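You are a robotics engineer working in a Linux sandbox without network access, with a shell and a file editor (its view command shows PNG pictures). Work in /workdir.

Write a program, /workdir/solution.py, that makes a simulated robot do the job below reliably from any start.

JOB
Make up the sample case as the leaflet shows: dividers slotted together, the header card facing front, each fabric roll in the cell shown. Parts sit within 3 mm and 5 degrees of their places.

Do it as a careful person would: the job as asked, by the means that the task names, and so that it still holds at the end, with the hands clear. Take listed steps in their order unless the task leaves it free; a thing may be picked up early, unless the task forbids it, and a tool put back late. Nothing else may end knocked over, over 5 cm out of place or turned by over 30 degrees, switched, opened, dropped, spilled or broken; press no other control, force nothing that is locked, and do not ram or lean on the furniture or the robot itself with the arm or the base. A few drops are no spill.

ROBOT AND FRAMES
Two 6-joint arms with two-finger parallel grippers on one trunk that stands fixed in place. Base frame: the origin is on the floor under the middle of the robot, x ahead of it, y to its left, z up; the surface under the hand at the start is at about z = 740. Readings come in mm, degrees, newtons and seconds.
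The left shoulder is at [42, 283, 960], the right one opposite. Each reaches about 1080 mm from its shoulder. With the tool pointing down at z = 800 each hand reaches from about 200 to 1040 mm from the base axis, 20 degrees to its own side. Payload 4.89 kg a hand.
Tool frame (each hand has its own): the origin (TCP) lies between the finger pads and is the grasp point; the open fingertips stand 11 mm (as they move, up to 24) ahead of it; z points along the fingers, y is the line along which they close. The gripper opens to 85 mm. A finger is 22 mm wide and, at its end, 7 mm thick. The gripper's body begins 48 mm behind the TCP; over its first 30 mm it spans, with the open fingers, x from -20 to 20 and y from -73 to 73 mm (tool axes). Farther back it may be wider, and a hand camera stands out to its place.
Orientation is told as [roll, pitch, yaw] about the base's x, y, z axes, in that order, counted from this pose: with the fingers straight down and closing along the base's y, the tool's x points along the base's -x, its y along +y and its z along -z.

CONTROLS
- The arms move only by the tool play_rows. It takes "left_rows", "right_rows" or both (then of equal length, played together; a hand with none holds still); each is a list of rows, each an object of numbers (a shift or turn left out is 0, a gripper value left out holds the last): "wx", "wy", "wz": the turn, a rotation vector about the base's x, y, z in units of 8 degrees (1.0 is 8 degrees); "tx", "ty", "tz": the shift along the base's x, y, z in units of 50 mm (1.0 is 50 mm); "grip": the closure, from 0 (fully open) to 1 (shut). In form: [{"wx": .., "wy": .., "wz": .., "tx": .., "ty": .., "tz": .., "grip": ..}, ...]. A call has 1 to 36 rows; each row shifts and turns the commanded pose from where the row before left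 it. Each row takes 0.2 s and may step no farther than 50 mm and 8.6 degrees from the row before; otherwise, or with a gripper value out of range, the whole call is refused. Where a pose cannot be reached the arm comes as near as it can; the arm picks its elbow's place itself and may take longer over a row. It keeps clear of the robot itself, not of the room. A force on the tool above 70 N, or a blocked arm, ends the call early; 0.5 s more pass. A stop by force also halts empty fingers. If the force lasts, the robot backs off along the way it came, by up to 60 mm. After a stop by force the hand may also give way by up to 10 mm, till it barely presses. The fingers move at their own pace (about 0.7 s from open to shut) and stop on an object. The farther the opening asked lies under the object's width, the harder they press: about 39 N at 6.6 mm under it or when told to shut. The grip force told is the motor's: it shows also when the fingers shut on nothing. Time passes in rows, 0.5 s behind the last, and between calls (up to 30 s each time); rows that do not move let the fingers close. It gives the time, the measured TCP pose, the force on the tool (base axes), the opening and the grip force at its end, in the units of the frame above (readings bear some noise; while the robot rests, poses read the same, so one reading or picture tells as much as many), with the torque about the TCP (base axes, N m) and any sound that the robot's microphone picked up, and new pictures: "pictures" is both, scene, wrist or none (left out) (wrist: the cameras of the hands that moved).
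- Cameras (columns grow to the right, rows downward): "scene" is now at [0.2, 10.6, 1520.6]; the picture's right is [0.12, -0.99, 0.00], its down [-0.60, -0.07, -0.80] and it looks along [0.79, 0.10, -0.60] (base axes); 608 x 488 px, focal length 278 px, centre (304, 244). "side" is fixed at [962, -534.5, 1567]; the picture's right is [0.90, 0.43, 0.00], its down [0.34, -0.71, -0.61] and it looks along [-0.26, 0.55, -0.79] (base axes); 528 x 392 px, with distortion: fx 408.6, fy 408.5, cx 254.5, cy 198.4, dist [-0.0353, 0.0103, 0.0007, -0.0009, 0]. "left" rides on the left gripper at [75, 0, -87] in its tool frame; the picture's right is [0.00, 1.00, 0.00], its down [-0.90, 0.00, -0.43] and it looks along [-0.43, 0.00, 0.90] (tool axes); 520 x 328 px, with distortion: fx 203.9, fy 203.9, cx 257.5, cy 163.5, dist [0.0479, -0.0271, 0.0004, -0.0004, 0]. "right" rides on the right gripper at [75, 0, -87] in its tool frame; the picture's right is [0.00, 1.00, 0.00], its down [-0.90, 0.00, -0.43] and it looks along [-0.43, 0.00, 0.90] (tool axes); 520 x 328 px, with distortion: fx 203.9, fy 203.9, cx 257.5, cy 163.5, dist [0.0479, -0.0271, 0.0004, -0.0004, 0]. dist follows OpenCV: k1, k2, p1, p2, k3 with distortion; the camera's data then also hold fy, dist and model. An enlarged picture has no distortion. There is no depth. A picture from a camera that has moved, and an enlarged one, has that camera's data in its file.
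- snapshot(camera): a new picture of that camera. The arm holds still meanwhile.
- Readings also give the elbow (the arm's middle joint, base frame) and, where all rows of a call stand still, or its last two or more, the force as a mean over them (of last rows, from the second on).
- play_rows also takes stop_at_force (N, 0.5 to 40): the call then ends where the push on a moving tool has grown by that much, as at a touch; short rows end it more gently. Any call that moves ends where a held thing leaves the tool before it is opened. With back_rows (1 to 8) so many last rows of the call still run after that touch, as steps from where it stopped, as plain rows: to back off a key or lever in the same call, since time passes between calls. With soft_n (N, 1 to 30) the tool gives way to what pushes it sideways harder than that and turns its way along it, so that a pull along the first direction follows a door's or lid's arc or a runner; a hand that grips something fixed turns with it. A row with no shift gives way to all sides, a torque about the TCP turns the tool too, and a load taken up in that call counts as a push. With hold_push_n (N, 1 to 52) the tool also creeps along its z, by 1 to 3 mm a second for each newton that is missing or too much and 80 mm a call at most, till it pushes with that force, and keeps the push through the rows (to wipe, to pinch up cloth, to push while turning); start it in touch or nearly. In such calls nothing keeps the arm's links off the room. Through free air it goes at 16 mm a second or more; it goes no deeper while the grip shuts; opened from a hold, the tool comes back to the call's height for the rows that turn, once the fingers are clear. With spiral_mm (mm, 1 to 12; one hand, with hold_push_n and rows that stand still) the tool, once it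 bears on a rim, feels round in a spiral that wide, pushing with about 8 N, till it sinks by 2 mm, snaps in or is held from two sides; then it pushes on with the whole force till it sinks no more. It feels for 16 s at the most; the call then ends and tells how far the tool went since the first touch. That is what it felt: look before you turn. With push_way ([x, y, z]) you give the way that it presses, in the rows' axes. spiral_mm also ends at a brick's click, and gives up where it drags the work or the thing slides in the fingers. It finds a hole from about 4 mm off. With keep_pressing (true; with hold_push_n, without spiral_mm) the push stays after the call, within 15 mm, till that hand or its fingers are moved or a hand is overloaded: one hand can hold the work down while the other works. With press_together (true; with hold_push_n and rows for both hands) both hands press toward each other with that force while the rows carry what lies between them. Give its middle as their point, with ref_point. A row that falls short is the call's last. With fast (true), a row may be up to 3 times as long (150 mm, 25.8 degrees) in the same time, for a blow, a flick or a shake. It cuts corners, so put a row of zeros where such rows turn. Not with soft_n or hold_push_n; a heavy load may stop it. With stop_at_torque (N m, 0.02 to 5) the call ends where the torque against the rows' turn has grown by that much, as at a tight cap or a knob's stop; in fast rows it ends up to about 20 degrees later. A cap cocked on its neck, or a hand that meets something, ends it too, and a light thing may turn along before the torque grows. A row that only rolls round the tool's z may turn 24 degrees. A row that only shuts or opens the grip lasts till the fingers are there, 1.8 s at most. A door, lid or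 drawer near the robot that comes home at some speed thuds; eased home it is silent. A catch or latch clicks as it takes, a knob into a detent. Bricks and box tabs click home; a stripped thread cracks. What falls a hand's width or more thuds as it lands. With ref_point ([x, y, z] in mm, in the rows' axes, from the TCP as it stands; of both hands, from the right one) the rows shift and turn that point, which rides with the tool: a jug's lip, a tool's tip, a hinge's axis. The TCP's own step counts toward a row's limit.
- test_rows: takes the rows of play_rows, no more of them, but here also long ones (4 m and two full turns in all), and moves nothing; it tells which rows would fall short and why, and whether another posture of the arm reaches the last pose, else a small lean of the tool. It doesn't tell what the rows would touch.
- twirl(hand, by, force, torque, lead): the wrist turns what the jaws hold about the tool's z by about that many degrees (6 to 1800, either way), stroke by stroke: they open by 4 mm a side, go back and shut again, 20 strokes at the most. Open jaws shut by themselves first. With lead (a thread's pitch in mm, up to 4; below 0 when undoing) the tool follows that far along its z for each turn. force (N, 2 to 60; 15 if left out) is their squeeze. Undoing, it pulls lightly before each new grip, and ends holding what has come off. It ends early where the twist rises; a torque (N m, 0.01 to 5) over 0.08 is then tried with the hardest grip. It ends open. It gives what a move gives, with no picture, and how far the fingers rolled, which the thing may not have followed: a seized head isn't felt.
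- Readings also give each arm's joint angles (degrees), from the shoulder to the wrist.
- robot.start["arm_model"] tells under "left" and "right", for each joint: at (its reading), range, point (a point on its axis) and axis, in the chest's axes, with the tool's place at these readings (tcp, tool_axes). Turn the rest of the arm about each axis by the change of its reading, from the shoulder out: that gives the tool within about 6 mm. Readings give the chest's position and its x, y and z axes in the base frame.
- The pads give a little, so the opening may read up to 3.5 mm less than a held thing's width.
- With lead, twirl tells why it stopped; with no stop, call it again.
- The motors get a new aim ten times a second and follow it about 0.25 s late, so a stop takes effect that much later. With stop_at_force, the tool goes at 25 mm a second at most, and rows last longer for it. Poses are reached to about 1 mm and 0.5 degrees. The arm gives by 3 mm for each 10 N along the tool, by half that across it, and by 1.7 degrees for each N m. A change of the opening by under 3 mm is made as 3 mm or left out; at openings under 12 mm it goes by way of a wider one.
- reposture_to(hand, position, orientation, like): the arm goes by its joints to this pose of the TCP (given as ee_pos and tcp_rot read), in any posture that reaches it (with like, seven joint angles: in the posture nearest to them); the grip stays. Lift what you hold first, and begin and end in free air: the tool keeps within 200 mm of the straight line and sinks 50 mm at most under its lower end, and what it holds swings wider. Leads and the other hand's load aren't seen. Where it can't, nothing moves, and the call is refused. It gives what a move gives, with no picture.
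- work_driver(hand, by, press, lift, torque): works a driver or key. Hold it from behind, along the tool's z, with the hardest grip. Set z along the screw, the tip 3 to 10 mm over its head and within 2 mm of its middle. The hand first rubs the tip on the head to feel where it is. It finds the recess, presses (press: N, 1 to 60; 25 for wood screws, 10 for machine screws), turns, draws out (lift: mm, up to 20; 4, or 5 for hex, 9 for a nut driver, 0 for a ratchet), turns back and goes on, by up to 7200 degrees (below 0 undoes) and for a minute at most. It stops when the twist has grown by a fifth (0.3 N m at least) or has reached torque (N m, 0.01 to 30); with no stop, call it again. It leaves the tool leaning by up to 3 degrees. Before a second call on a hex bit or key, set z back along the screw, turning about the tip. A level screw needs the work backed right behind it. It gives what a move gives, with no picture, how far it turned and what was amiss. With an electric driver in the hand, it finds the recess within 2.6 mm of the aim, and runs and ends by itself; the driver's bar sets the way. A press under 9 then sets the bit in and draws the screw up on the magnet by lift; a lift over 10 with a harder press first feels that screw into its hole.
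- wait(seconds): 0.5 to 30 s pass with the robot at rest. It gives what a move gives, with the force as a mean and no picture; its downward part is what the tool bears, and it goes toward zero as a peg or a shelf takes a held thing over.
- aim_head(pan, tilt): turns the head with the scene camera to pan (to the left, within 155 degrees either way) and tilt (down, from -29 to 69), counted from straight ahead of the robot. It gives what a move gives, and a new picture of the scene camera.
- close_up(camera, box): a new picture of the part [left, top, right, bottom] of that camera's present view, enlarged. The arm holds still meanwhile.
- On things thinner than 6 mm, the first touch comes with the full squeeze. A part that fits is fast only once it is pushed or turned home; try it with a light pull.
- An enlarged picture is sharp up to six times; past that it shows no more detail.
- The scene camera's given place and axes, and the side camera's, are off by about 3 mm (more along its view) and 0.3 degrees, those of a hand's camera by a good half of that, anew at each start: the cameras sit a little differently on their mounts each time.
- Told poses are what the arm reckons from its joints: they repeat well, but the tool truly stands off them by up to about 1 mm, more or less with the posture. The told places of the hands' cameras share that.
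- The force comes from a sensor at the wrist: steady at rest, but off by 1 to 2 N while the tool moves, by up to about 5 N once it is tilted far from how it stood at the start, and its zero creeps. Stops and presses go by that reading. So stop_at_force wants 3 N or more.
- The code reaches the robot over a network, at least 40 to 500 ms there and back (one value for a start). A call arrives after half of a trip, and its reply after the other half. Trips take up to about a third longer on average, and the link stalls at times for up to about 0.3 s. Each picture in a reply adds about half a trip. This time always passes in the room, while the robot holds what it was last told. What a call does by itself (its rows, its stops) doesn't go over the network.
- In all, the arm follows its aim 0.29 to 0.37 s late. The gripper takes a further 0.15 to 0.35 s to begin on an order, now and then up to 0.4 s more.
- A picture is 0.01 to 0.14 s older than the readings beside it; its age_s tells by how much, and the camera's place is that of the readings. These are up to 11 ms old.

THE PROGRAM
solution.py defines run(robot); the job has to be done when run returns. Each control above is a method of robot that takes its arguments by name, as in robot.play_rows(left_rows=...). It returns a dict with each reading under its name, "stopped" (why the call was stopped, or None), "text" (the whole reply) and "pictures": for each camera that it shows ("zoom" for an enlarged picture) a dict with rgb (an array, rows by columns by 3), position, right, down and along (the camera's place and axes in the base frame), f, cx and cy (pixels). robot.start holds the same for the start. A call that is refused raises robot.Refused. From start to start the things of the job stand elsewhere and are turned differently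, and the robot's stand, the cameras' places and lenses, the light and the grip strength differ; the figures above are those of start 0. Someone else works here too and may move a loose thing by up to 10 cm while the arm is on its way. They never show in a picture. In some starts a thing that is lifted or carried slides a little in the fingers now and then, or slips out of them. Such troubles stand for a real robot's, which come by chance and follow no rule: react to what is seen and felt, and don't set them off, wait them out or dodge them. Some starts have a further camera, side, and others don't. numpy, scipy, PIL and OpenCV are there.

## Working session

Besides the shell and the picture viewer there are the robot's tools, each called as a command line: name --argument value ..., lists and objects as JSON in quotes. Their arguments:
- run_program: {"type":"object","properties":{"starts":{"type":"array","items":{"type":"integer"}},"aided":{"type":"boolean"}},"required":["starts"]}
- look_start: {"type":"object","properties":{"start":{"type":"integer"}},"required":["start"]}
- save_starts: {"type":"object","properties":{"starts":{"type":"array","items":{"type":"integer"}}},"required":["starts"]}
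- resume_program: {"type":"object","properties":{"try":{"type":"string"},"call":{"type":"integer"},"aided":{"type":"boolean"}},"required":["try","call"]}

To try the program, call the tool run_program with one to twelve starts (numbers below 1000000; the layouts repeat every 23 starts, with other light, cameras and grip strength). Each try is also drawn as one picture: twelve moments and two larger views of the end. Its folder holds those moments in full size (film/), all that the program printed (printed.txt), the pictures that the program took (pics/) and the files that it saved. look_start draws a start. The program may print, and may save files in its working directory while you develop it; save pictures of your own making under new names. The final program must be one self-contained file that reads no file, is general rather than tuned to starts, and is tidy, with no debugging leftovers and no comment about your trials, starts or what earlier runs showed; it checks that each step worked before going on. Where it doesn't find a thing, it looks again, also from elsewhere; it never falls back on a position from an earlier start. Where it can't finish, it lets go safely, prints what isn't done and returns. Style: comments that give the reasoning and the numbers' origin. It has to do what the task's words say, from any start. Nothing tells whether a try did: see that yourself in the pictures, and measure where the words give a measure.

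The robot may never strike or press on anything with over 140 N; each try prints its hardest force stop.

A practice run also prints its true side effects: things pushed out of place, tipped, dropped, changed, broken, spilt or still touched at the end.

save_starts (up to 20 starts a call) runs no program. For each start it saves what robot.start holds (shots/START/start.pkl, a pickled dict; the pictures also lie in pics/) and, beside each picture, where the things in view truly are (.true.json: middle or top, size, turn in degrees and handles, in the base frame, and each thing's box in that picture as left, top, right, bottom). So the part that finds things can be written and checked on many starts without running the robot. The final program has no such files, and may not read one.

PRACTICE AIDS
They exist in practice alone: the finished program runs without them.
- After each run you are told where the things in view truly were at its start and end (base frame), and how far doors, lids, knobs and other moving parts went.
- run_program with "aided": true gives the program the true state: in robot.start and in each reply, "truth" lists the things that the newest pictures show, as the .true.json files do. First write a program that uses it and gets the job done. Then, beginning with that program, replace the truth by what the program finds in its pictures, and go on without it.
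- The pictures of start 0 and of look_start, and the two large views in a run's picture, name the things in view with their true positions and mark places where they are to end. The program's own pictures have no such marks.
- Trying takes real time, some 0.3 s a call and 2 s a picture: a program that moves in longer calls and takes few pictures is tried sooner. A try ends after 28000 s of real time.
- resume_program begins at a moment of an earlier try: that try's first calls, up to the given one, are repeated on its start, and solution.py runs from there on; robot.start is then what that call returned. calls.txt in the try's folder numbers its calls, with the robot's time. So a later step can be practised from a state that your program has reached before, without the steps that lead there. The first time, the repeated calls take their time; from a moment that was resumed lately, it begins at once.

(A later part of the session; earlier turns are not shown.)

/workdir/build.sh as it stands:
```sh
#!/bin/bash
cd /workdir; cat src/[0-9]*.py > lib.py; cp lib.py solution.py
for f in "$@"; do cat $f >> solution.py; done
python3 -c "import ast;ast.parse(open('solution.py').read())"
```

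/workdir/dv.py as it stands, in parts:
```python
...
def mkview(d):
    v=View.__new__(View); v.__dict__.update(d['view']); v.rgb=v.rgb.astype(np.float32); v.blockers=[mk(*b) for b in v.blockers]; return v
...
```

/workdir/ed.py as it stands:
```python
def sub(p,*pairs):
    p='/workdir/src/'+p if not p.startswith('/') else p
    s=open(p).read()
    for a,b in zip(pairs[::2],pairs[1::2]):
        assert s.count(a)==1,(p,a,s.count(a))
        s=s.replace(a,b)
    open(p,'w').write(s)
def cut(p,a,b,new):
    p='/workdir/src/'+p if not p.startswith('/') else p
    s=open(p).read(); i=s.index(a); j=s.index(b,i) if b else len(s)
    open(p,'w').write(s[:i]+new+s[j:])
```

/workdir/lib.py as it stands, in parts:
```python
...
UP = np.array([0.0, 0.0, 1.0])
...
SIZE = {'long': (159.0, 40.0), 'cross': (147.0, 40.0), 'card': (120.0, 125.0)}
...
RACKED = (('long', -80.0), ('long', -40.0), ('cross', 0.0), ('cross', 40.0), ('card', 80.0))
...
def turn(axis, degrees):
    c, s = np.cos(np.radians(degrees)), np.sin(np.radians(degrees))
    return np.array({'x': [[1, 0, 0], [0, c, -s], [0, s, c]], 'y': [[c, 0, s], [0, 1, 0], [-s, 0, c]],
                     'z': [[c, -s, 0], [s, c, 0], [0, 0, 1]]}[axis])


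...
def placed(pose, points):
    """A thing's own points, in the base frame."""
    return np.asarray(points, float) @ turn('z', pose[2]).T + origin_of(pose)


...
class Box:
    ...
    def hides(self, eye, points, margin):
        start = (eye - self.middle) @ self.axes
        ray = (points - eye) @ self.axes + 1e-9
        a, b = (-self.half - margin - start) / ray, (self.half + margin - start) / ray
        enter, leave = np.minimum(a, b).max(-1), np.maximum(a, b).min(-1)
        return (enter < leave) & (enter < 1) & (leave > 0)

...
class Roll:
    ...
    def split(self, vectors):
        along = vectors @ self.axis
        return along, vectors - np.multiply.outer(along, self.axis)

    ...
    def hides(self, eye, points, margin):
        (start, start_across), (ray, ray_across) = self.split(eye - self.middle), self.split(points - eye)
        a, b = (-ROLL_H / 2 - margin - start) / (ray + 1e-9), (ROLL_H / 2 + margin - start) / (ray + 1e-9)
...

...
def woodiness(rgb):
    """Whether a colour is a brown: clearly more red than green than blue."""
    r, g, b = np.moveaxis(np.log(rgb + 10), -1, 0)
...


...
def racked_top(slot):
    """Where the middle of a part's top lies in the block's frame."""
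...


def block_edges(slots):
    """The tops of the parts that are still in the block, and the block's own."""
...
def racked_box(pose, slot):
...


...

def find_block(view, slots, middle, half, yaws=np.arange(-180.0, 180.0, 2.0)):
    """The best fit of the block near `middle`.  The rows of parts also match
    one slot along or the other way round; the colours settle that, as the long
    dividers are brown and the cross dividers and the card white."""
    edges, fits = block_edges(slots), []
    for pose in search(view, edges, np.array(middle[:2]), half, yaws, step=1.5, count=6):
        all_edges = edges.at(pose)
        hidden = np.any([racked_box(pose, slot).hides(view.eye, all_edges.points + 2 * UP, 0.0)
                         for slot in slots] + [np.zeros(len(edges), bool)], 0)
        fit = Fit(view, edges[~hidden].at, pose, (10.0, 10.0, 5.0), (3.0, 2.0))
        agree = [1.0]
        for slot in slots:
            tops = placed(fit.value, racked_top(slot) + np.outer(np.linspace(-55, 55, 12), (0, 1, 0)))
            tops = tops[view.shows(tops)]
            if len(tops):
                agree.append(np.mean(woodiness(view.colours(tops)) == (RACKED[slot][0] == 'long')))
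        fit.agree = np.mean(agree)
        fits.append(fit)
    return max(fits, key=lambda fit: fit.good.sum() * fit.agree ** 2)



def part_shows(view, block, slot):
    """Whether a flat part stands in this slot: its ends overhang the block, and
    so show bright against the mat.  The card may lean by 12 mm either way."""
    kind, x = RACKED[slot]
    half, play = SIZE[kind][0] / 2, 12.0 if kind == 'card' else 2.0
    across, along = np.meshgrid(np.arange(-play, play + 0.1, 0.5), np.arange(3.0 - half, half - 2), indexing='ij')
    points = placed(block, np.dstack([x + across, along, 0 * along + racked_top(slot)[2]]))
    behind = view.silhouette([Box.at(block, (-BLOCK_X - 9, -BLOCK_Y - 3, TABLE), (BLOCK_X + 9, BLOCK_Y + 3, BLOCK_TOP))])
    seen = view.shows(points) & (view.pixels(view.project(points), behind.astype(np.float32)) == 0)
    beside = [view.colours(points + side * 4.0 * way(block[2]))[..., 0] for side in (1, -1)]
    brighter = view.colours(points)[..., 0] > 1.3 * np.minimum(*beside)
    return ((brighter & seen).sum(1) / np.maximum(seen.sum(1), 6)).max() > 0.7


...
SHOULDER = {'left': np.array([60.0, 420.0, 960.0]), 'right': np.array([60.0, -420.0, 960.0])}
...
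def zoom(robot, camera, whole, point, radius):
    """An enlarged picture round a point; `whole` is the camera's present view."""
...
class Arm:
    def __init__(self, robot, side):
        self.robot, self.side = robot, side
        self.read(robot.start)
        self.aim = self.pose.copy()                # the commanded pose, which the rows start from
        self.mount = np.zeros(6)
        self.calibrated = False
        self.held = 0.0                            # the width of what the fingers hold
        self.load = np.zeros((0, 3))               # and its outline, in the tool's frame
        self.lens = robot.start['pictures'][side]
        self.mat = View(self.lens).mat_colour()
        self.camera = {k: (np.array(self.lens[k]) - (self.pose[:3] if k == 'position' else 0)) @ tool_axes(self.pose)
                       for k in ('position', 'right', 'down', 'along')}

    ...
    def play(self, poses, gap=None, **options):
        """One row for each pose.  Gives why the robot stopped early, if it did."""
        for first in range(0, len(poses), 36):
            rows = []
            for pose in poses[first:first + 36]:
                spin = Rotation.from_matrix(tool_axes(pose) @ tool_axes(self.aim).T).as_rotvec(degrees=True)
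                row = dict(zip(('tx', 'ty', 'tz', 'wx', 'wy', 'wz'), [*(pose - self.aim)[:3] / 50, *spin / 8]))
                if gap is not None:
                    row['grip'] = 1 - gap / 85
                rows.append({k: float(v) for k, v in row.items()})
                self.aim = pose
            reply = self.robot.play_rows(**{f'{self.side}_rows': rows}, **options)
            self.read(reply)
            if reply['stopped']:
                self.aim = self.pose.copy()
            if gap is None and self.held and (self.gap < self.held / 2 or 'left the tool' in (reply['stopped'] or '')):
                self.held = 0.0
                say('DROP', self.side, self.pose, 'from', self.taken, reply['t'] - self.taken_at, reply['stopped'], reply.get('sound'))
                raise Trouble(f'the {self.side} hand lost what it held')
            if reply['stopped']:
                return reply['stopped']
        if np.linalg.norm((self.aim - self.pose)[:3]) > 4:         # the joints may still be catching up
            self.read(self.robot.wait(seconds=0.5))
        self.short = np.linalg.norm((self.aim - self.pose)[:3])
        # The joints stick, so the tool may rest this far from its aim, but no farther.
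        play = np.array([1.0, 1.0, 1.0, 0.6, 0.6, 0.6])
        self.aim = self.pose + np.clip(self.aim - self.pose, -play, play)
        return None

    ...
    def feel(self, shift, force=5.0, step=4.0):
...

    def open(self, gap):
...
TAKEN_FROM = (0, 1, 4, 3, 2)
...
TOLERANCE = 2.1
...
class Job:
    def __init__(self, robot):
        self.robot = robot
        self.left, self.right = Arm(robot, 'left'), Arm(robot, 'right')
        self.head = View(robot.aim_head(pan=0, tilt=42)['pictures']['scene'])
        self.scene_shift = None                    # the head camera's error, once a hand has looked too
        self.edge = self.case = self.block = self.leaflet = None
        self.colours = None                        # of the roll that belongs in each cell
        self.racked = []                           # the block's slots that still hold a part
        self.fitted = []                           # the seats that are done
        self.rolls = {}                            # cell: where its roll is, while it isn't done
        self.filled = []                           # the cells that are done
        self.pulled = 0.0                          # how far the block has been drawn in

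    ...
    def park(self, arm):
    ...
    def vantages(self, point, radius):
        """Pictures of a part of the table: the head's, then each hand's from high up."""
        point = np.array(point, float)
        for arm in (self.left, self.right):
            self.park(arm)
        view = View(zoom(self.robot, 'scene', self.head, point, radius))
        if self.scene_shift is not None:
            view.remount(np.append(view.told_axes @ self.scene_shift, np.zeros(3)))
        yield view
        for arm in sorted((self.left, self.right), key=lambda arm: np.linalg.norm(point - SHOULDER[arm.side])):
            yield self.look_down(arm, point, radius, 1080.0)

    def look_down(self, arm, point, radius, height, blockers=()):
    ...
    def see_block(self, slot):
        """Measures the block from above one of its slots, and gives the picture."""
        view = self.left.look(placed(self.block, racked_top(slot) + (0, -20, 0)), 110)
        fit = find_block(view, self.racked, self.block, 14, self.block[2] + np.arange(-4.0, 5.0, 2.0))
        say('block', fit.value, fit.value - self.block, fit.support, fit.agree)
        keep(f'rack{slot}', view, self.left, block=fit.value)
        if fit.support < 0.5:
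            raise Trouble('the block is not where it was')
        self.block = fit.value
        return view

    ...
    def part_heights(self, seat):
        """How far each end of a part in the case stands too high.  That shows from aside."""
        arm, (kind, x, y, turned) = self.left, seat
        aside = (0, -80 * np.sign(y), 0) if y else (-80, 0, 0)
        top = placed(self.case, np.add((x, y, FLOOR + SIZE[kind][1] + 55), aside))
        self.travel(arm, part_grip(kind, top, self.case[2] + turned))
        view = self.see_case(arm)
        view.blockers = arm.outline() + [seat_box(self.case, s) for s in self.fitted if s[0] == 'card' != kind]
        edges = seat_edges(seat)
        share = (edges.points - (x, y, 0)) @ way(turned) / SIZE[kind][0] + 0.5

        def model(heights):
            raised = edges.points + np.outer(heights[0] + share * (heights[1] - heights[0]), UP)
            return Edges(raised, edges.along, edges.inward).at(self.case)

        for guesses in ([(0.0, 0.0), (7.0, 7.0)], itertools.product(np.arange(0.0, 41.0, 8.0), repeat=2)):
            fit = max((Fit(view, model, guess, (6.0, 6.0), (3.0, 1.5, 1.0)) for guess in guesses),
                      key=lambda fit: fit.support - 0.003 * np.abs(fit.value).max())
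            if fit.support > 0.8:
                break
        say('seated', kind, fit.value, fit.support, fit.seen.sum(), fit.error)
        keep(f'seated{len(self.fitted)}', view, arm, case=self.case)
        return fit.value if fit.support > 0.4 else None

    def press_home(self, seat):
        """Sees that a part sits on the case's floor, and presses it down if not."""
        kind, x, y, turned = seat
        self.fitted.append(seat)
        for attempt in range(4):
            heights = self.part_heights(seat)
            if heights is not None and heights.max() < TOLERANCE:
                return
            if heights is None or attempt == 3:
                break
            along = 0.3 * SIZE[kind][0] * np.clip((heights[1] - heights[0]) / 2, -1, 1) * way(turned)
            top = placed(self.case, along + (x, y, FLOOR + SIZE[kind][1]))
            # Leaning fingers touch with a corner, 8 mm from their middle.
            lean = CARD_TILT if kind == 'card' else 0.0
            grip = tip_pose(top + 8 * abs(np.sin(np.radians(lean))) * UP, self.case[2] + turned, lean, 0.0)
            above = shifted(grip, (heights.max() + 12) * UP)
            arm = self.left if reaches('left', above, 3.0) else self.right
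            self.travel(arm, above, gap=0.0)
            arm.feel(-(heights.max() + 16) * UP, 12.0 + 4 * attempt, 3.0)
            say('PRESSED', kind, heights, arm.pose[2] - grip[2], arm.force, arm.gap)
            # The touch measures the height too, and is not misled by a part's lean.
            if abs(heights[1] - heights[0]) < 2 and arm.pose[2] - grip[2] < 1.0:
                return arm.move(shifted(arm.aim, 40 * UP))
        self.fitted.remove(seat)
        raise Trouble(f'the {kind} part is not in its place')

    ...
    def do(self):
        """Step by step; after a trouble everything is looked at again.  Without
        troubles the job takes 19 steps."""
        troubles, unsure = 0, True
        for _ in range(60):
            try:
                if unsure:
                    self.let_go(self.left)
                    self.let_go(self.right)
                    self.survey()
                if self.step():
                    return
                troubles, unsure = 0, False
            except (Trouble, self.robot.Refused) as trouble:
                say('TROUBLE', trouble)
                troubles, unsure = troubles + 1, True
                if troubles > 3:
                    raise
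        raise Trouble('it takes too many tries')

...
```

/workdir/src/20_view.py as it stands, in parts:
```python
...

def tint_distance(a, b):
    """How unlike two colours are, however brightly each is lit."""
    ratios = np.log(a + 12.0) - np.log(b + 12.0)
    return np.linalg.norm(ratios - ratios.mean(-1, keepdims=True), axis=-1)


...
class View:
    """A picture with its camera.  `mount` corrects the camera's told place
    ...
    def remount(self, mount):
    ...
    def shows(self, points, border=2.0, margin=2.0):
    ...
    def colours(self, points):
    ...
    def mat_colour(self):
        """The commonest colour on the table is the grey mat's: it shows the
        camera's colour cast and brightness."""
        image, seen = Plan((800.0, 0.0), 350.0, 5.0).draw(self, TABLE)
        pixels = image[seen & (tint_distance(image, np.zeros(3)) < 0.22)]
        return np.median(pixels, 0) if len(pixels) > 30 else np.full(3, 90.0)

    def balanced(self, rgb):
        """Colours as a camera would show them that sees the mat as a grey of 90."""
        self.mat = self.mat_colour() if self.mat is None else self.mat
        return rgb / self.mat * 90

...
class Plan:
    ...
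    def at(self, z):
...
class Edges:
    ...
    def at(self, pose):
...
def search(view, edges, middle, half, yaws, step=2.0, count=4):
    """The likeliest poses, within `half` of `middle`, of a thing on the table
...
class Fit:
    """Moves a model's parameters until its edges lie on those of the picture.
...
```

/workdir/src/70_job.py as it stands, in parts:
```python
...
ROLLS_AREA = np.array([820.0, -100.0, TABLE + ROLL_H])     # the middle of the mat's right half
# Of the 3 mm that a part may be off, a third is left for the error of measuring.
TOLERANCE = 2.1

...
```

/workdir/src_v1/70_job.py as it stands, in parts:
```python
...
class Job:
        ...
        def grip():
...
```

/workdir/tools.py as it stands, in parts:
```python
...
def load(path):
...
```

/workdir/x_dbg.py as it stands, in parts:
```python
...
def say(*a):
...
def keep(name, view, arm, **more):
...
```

```bash
cd /workdir; cat ed.py
cat > /tmp/e.py <<'E'
from ed import *
cut('35_block.py','def find_block(','def part_shows(','''def find_block(view, slots, middle, half, yaws):
    """The best fit of the block near `middle`.  The rows of parts also match one slot
    along, or slid lengthwise.  Their tops settle that: from end to end they are far
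    brighter than the mat, and those of the long dividers are brown and the others
    white, unless the light drives them all into white."""
    edges, fits = block_edges(slots), []
    for pose in search(view, edges, np.array(middle[:2]), half, yaws, step=1.5, count=6):
        hidden = np.any([racked_box(pose, slot).hides(view.eye, edges.at(pose).points + 2 * UP, 0.0)
                         for slot in slots] + [np.zeros(len(edges), bool)], 0)
        fit = Fit(view, edges[~hidden].at, pose, (10.0, 10.0, 5.0), (3.0, 2.0))
        agree = [1.0]
        for slot in slots:
            kind = RACKED[slot][0]
            tops = racked_top(slot) + np.outer(np.linspace(-1, 1, 30), (0, SIZE[kind][0] / 2 - 3, 0))
            tops = placed(fit.value, tops)
            if view.shows(tops).any():
                rgb = view.colours(tops[view.shows(tops)])
                right = (woodiness(rgb) == (kind == 'long')) | (rgb[:, 0] > 245)
                agree.append(np.mean(right & (view.balanced(rgb)[:, 0] > 1.5 * GREY)))
        fit.agree = np.mean(agree)
        fits.append(fit)
    return max(fits, key=lambda fit: fit.good.sum() * fit.agree ** 2)


''')
sub('20_view.py','''else np.full(3, 90.0)''','''else np.full(3, GREY)''',
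'''sees the mat as a grey of 90."""''','''sees the mat as GREY."""''',
'''return rgb / self.mat * 90''','''return rgb / self.mat * GREY''',
'''def tint_distance(a, b):''','''GREY = 90.0                        # the mat's level in a picture of middling brightness


def tint_distance(a, b):''')
sub('70_job.py','fit = find_block(view, self.racked, self.block, 14, ','fit = find_block(view, self.racked, self.block, 24, ',
'''        view = View(zoom(self.robot, 'scene', self.head, point, radius))
        if self.scene_shift is not None:
            view.remount(np.append(view.told_axes @ self.scene_shift, np.zeros(3)))
        yield view
        for arm in sorted((self.left, self.right), key=lambda arm: np.linalg.norm(point - SHOULDER[arm.side])):
            yield self.look_down(arm, point, radius, 1080.0)
''','''        hands = sorted((self.left, self.right), key=lambda arm: np.linalg.norm(point - SHOULDER[arm.side]))
        for arm in [None] + hands if self.troubles != 2 else [hands[0], None, hands[1]]:
            yield self.look_down(arm, point, radius, 1080.0) if arm else self.look_from_head(point, radius)

    def look_from_head(self, point, radius):
        self.park(self.left)
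        self.park(self.right)
        view = View(zoom(self.robot, 'scene', self.head, point, radius))
        if self.scene_shift is not None:
            view.remount(np.append(view.told_axes @ self.scene_shift, np.zeros(3)))
        return view
''','''        """Pictures of a part of the table: the head's, then each hand's from high up."""
        point = np.array(point, float)
        for arm in (self.left, self.right):
            self.park(arm)
''','''        """Pictures of a part of the table: the head's, then each hand's from high up.
        When a step has failed twice, the head may have misled it, and a hand looks first."""
        point = np.array(point, float)
''',
'''        self.pulled = 0.0 ''','''        self.troubles = 0                          # since the last step that worked
        self.pulled = 0.0 ''',
'''        troubles, unsure = 0, True
        for _ in range(60):
            try:
                if unsure:
''','''        for steps in range(60):
            try:
                if self.troubles or not steps:
''','''                troubles, unsure = 0, False
''','''                self.troubles = 0
''','''                troubles, unsure = troubles + 1, True
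                if troubles > 3:''','''                self.troubles += 1
                if self.troubles > 3:''',
'''        for guesses in ([(0.0, 0.0), (7.0, 7.0)], itertools.product(np.arange(0.0, 41.0, 8.0), repeat=2)):
            fit = max((Fit(view, model, guess, (6.0, 6.0), (3.0, 1.5, 1.0)) for guess in guesses),
                      key=lambda fit: fit.support - 0.003 * np.abs(fit.value).max())
            if fit.support > 0.8:
                break
        say('seated', kind, fit.value, fit.support, fit.seen.sum(), fit.error)
        keep(f'seated{len(self.fitted)}', view, arm, case=self.case)
        return fit.value if fit.support > 0.4 else None
''','''        # The card's slot keeps it level, and one of its edges may be lost against the leaflet.
        levels, enough = np.arange(0.0, 41.0, 8.0), 0.45 if kind == 'card' else 0.7
        raised = zip(levels, levels) if kind == 'card' else itertools.product(levels, levels)
        keep(f'seated{len(self.fitted)}', view, arm, case=self.case)
        for guesses in ([(0.0, 0.0), (7.0, 7.0)], raised):
            fit = max((Fit(view, model, guess, (6.0, 6.0), (3.0, 1.5, 1.0)) for guess in guesses),
                      key=lambda fit: fit.support - 0.003 * np.abs(fit.value).max())
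            say('seated', kind, fit.value, fit.support, fit.seen.sum(), fit.error)
            if fit.support > enough:
                return fit.value
        return None
''','''            if abs(heights[1] - heights[0]) < 2 and arm.pose[2] - grip[2] < 1.0:
''','''            if abs(heights[1] - heights[0]) < 2 and abs(arm.pose[2] - grip[2]) < TOLERANCE:
''','''            arm.feel(-(heights.max() + 16) * UP, 12.0 + 4 * attempt, 3.0)''','''            arm.feel(-(heights.max() + 18) * UP, 12.0 + 4 * attempt, 3.0)''')
sub('50_arm.py','''                self.held = 0.0
                say('DROP', self.side, self.pose, 'from', self.taken, reply['t'] - self.taken_at, reply['stopped'], reply.get('sound'))
''','''                say('DROP', self.side, self.pose, 'from', self.taken, reply['t'] - self.taken_at, reply['stopped'], reply.get('sound'))
                self.open(self.gap + 16)
''')
E
python3 /tmp/e.py; ./build.sh x_dbg.py x_check.py
cat > t_rack.py <<'E'
from dv import *
import lib, multiprocessing as mp
lib.say=lambda *a:None
def one(f):
    d=pickle.load(open(f,'rb')); v=mkview(d); slot=int(os.path.basename(f)[4]); slots=sorted(TAKEN_FROM[TAKEN_FROM.index(slot):]); B=d['block']
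    out=[]
    for off in ((0,0),(5,20),(-5,-20)):
        g=B+np.append((turn('z',B[2])@(*off,0))[:2],0)
        fit=find_block(v,slots,g,24,B[2]+np.arange(-4.,5,2)); out.append((fit.value-B,fit.support,fit.agree))
    return f,out
fs=sorted(glob.glob('runs/02[34]*/rack?.pkl'))
with mp.Pool(2) as p: R=p.map(one,fs)
for f,out in R:
    if max(np.abs(o[0]).max() for o in out)>1.5 or out[0][2]<0.8: print(f,*[f'{o[0]} {o[1]:.2f} {o[2]:.2f}' for o in out])
print(len(R))
E
OMP_NUM_THREADS=1 python3 t_rack.py
```

```text
def sub(p,*pairs):
    p='/workdir/src/'+p if not p.startswith('/') else p
    s=open(p).read()
    for a,b in zip(pairs[::2],pairs[1::2]):
        assert s.count(a)==1,(p,a,s.count(a))
        s=s.replace(a,b)
    open(p,'w').write(s)
def cut(p,a,b,new):
    p='/workdir/src/'+p if not p.startswith('/') else p
    s=open(p).read(); i=s.index(a); j=s.index(b,i) if b else len(s)
    open(p,'w').write(s[:i]+new+s[j:])
runs/023_start54/rack4.pkl [-0.    0.    0.01] 0.76 0.79 [-0.    0.    0.01] 0.76 0.79 [-0.    0.01  0.01] 0.76 0.79
runs/023_start72/rack4.pkl [ 0.02 -0.01 -0.02] 0.80 0.75 [-0.  0. -0.] 0.80 0.75 [ 0.03 -0.02 -0.02] 0.80 0.75
runs/023_start76/rack4.pkl [-0.    0.01  0.01] 0.76 0.75 [-0.   -0.    0.01] 0.76 0.75 [ 0.01 -0.   -0.01] 0.76 0.75
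runs/023_start77/rack4.pkl [-0.    0.01  0.01] 0.76 0.76 [-0.  0.  0.] 0.75 0.76 [-0.    0.01  0.01] 0.76 0.76
runs/024_start84/rack1.pkl [-0.16  2.7   0.08] 0.74 1.00 [-0.16  2.7   0.08] 0.74 1.00 [-0.16  2.69  0.08] 0.74 1.00
runs/024_start88/rack0.pkl [0. 0. 0.] 0.67 0.76 [ 0. -0. -0.] 0.67 0.76 [-0. -0.  0.] 0.67 0.76
runs/024_start88/rack4.pkl [-0.   -0.    0.01] 0.60 0.70 [ 0.01 -0.    0.  ] 0.60 0.70 [-0.   -0.01  0.01] 0.60 0.70
runs/024_start89/rack4.pkl [ 0. -0. -0.] 0.83 0.75 [ 0. -0. -0.] 0.83 0.75 [ 0.  0. -0.] 0.83 0.75
120
```

```bash
cd /workdir; cat > t_true.py <<'E'
import glob,re,sys,numpy as np
np.set_printoptions(suppress=True,precision=2,linewidth=200)
T=[];S=[]
for f in sorted(sum((glob.glob(f'runs/{a}_*/log.txt') for a in sys.argv[1:]),[])):
    t=np.full((9,2),np.nan); s=t.copy()
    for l in open(f):
        m=re.match(r'(TRUE|set) (\d) \[(.*?)\]',l)
        if m: (t if m[1]=='TRUE' else s)[int(m[2])]=[float(x) for x in m[3].split()]
    if not np.isnan(t).all():
        T.append(t);S.append(s); k=np.nanargmax(np.linalg.norm(t,axis=1)); print(f[5:17],'mean true',np.nanmean(t,0),'mean seen',np.nanmean(s,0),'worst',k,t[k],'seen',s[k])
T=np.array(T);S=np.array(S)
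print('true mean',np.nanmean(T,(0,1)),'sd',np.nanstd(T,(0,1)));print('seen mean',np.nanmean(S,(0,1)),'sd',np.nanstd(S,(0,1)));print('diff',np.nanmean(T-S,(0,1)),np.nanstd(T-S,(0,1)))
print(np.hstack([np.nanmean(T,0),np.nanmean(S,0)]))
E
python3 t_true.py 023 024
```

```text
024_start71/ mean true [-0.65 -0.95] mean seen [-0.57 -0.74] worst 2 [-1.68 -0.93] seen [-0.95 -1.05]
024_start73/ mean true [ 0.11 -0.83] mean seen [-0.11 -0.58] worst 7 [ 0.55 -1.63] seen [-0.5  -1.05]
024_start81/ mean true [-0.24 -0.7 ] mean seen [-0.52 -0.4 ] worst 8 [-0.85 -1.95] seen [-1.3 -1.3]
024_start82/ mean true [-0.42 -0.55] mean seen [-0.48 -1.02] worst 2 [-1.27 -1.55] seen [-0.6  -1.89]
024_start83/ mean true [-0.73 -0.29] mean seen [-0.4  -0.42] worst 2 [-1.06  0.44] seen [0.2  0.05]
024_start84/ mean true [-0.22 -0.09] mean seen [-0.28 -0.27] worst 4 [-0.98 -1.1 ] seen [-0.73 -1.13]
024_start85/ mean true [-0.1   0.27] mean seen [ 0.11 -0.04] worst 7 [-0.98  1.78] seen [-0.58  1.1 ]
024_start86/ mean true [-1.27 -0.69] mean seen [-0.5  -0.31] worst 2 [-1.86 -1.09] seen [-0.16 -0.72]
024_start87/ mean true [-0.16 -0.31] mean seen [ 0.16 -0.52] worst 2 [-0.59 -1.32] seen [ 0.1  -1.35]
024_start88/ mean true [-1.07 -0.88] mean seen [-0.64 -0.53] worst 6 [-1.65 -1.74] seen [-1.06 -0.45]
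024_start89/ mean true [-0.38  0.1 ] mean seen [-0.08 -0.09] worst 7 [-1.34  0.43] seen [-0.85  0.07]
024_start90/ mean true [-0.82 -1.07] mean seen [-0.23 -0.14] worst 7 [-2.06 -1.72] seen [-1.69 -0.49]
true mean [-0.5 -0.5] sd [0.74 0.69]
seen mean [-0.29 -0.42] sd [0.66 0.59]
diff [-0.2  -0.08] [0.55 0.57]
[[-0.37 -0.4   0.23  0.01]
 [-0.38 -0.37  0.07 -0.26]
 [-0.61 -0.63 -0.07 -0.93]
 [-0.23 -0.43 -0.05 -0.18]
 [-0.92 -0.45 -0.7  -0.35]
 [-0.18 -0.77  0.1  -0.91]
 [-0.3  -0.61 -0.51 -0.23]
 [-0.77 -0.38 -0.96 -0.41]
 [-0.71 -0.45 -0.77 -0.53]]
```

```bash
cd /workdir; for f in runs/02[34]_*/log.txt; do grep -B4 "^OFF" $f | grep -v see_case | sed "s/^/${f:5:11} /"; done; python3 - <<'E'
import glob,re,numpy as np
np.set_printoptions(suppress=True,precision=2,linewidth=200)
A=[];B=[]
for f in glob.glob('runs/02[34]_*/log.txt'):
    first={};last={}
    for l in open(f):
        m=re.match(r'set (\d) \[(.*?)\]',l)
        if m:
            v=[float(x) for x in m[2].split()]; first.setdefault(int(m[1]),v); last[int(m[1])]=v
    if len(first)==9: A.append([first[k] for k in range(9)]);B.append([last[k] for k in range(9)])
A=np.array(A);B=np.array(B); print(len(A)); print(np.hstack([A.mean(0),A.std(0),B.mean(0),B.std(0)]))
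E
```

```text
023_start75 set 4 [-0.39 -1.22] 0.87 0.01
023_start75 set 6 [-0.64 -0.77] 0.87 0.03
023_start75 set 5 [-0.05 -1.79] 0.94 0.01
023_start75 set 7 [-2.17 -0.74] 0.9 0.04
023_start75 OFF 7
024_start71 inserted [ 0.71  0.94  0.47  0.   -0.3   0.06] [-0.6  0.4  1.1]
024_start71 set 4 [1.7  1.36] 0.85 0.02
024_start71 OFF 4
024_start73 set 4 [ 0.1  -0.29] 0.79 0.02
024_start73 set 6 [-1.01 -0.37] 0.75 0.04
024_start73 set 5 [ 0.19 -1.1 ] 0.92 0.0
024_start73 set 7 [-1.89 -1.13] 0.97 0.02
024_start73 OFF 7
024_start83 inserted [ 0.08  0.58  0.6  -0.1  -0.4   0.3 ] [0.2 0.8 2.6]
024_start83 set 6 [0.87 1.95] 0.92 0.01
024_start83 OFF 6
024_start89 inserted [ 1.13  0.11  0.65 -0.6  -0.1   0.25] [0.1 0.3 1.8]
024_start89 set 0 [2.22 0.56] 0.93 0.01
024_start89 OFF 0
23
[[ 0.38  0.37  0.7   0.5   0.11 -0.02  0.53  0.45]
 [ 0.25  0.11  0.63  0.54  0.03 -0.37  0.56  0.56]
 [ 0.31  0.14  0.43  0.5   0.01 -0.84  0.39  0.49]
 [ 0.4   0.26  0.61  0.66 -0.21 -0.23  0.56  0.64]
 [-0.06  0.11  0.77  0.57 -0.59 -0.46  0.6   0.54]
 [ 0.24  0.11  0.55  0.49 -0.13 -0.82  0.51  0.47]
 [ 0.43  0.28  0.45  0.68 -0.59 -0.35  0.38  0.58]
 [ 0.32  0.31  0.64  0.54 -0.79 -0.53  0.46  0.52]
 [ 0.52  0.55  0.43  0.44 -0.72 -0.49  0.39  0.43]]
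```

```bash
cd /workdir; cat > /tmp/e.py <<'E'
from ed import *
sub('70_job.py','''# Of the 3 mm that a part may be off, a third is left for the error of measuring.
TOLERANCE = 2.1''','''# Of the 3 mm that a part may be off, a quarter is left for the error of measuring.
TOLERANCE = 2.25''')
E
python3 /tmp/e.py; ./build.sh x_dbg.py x_check.py
```

```text
(no output)
```

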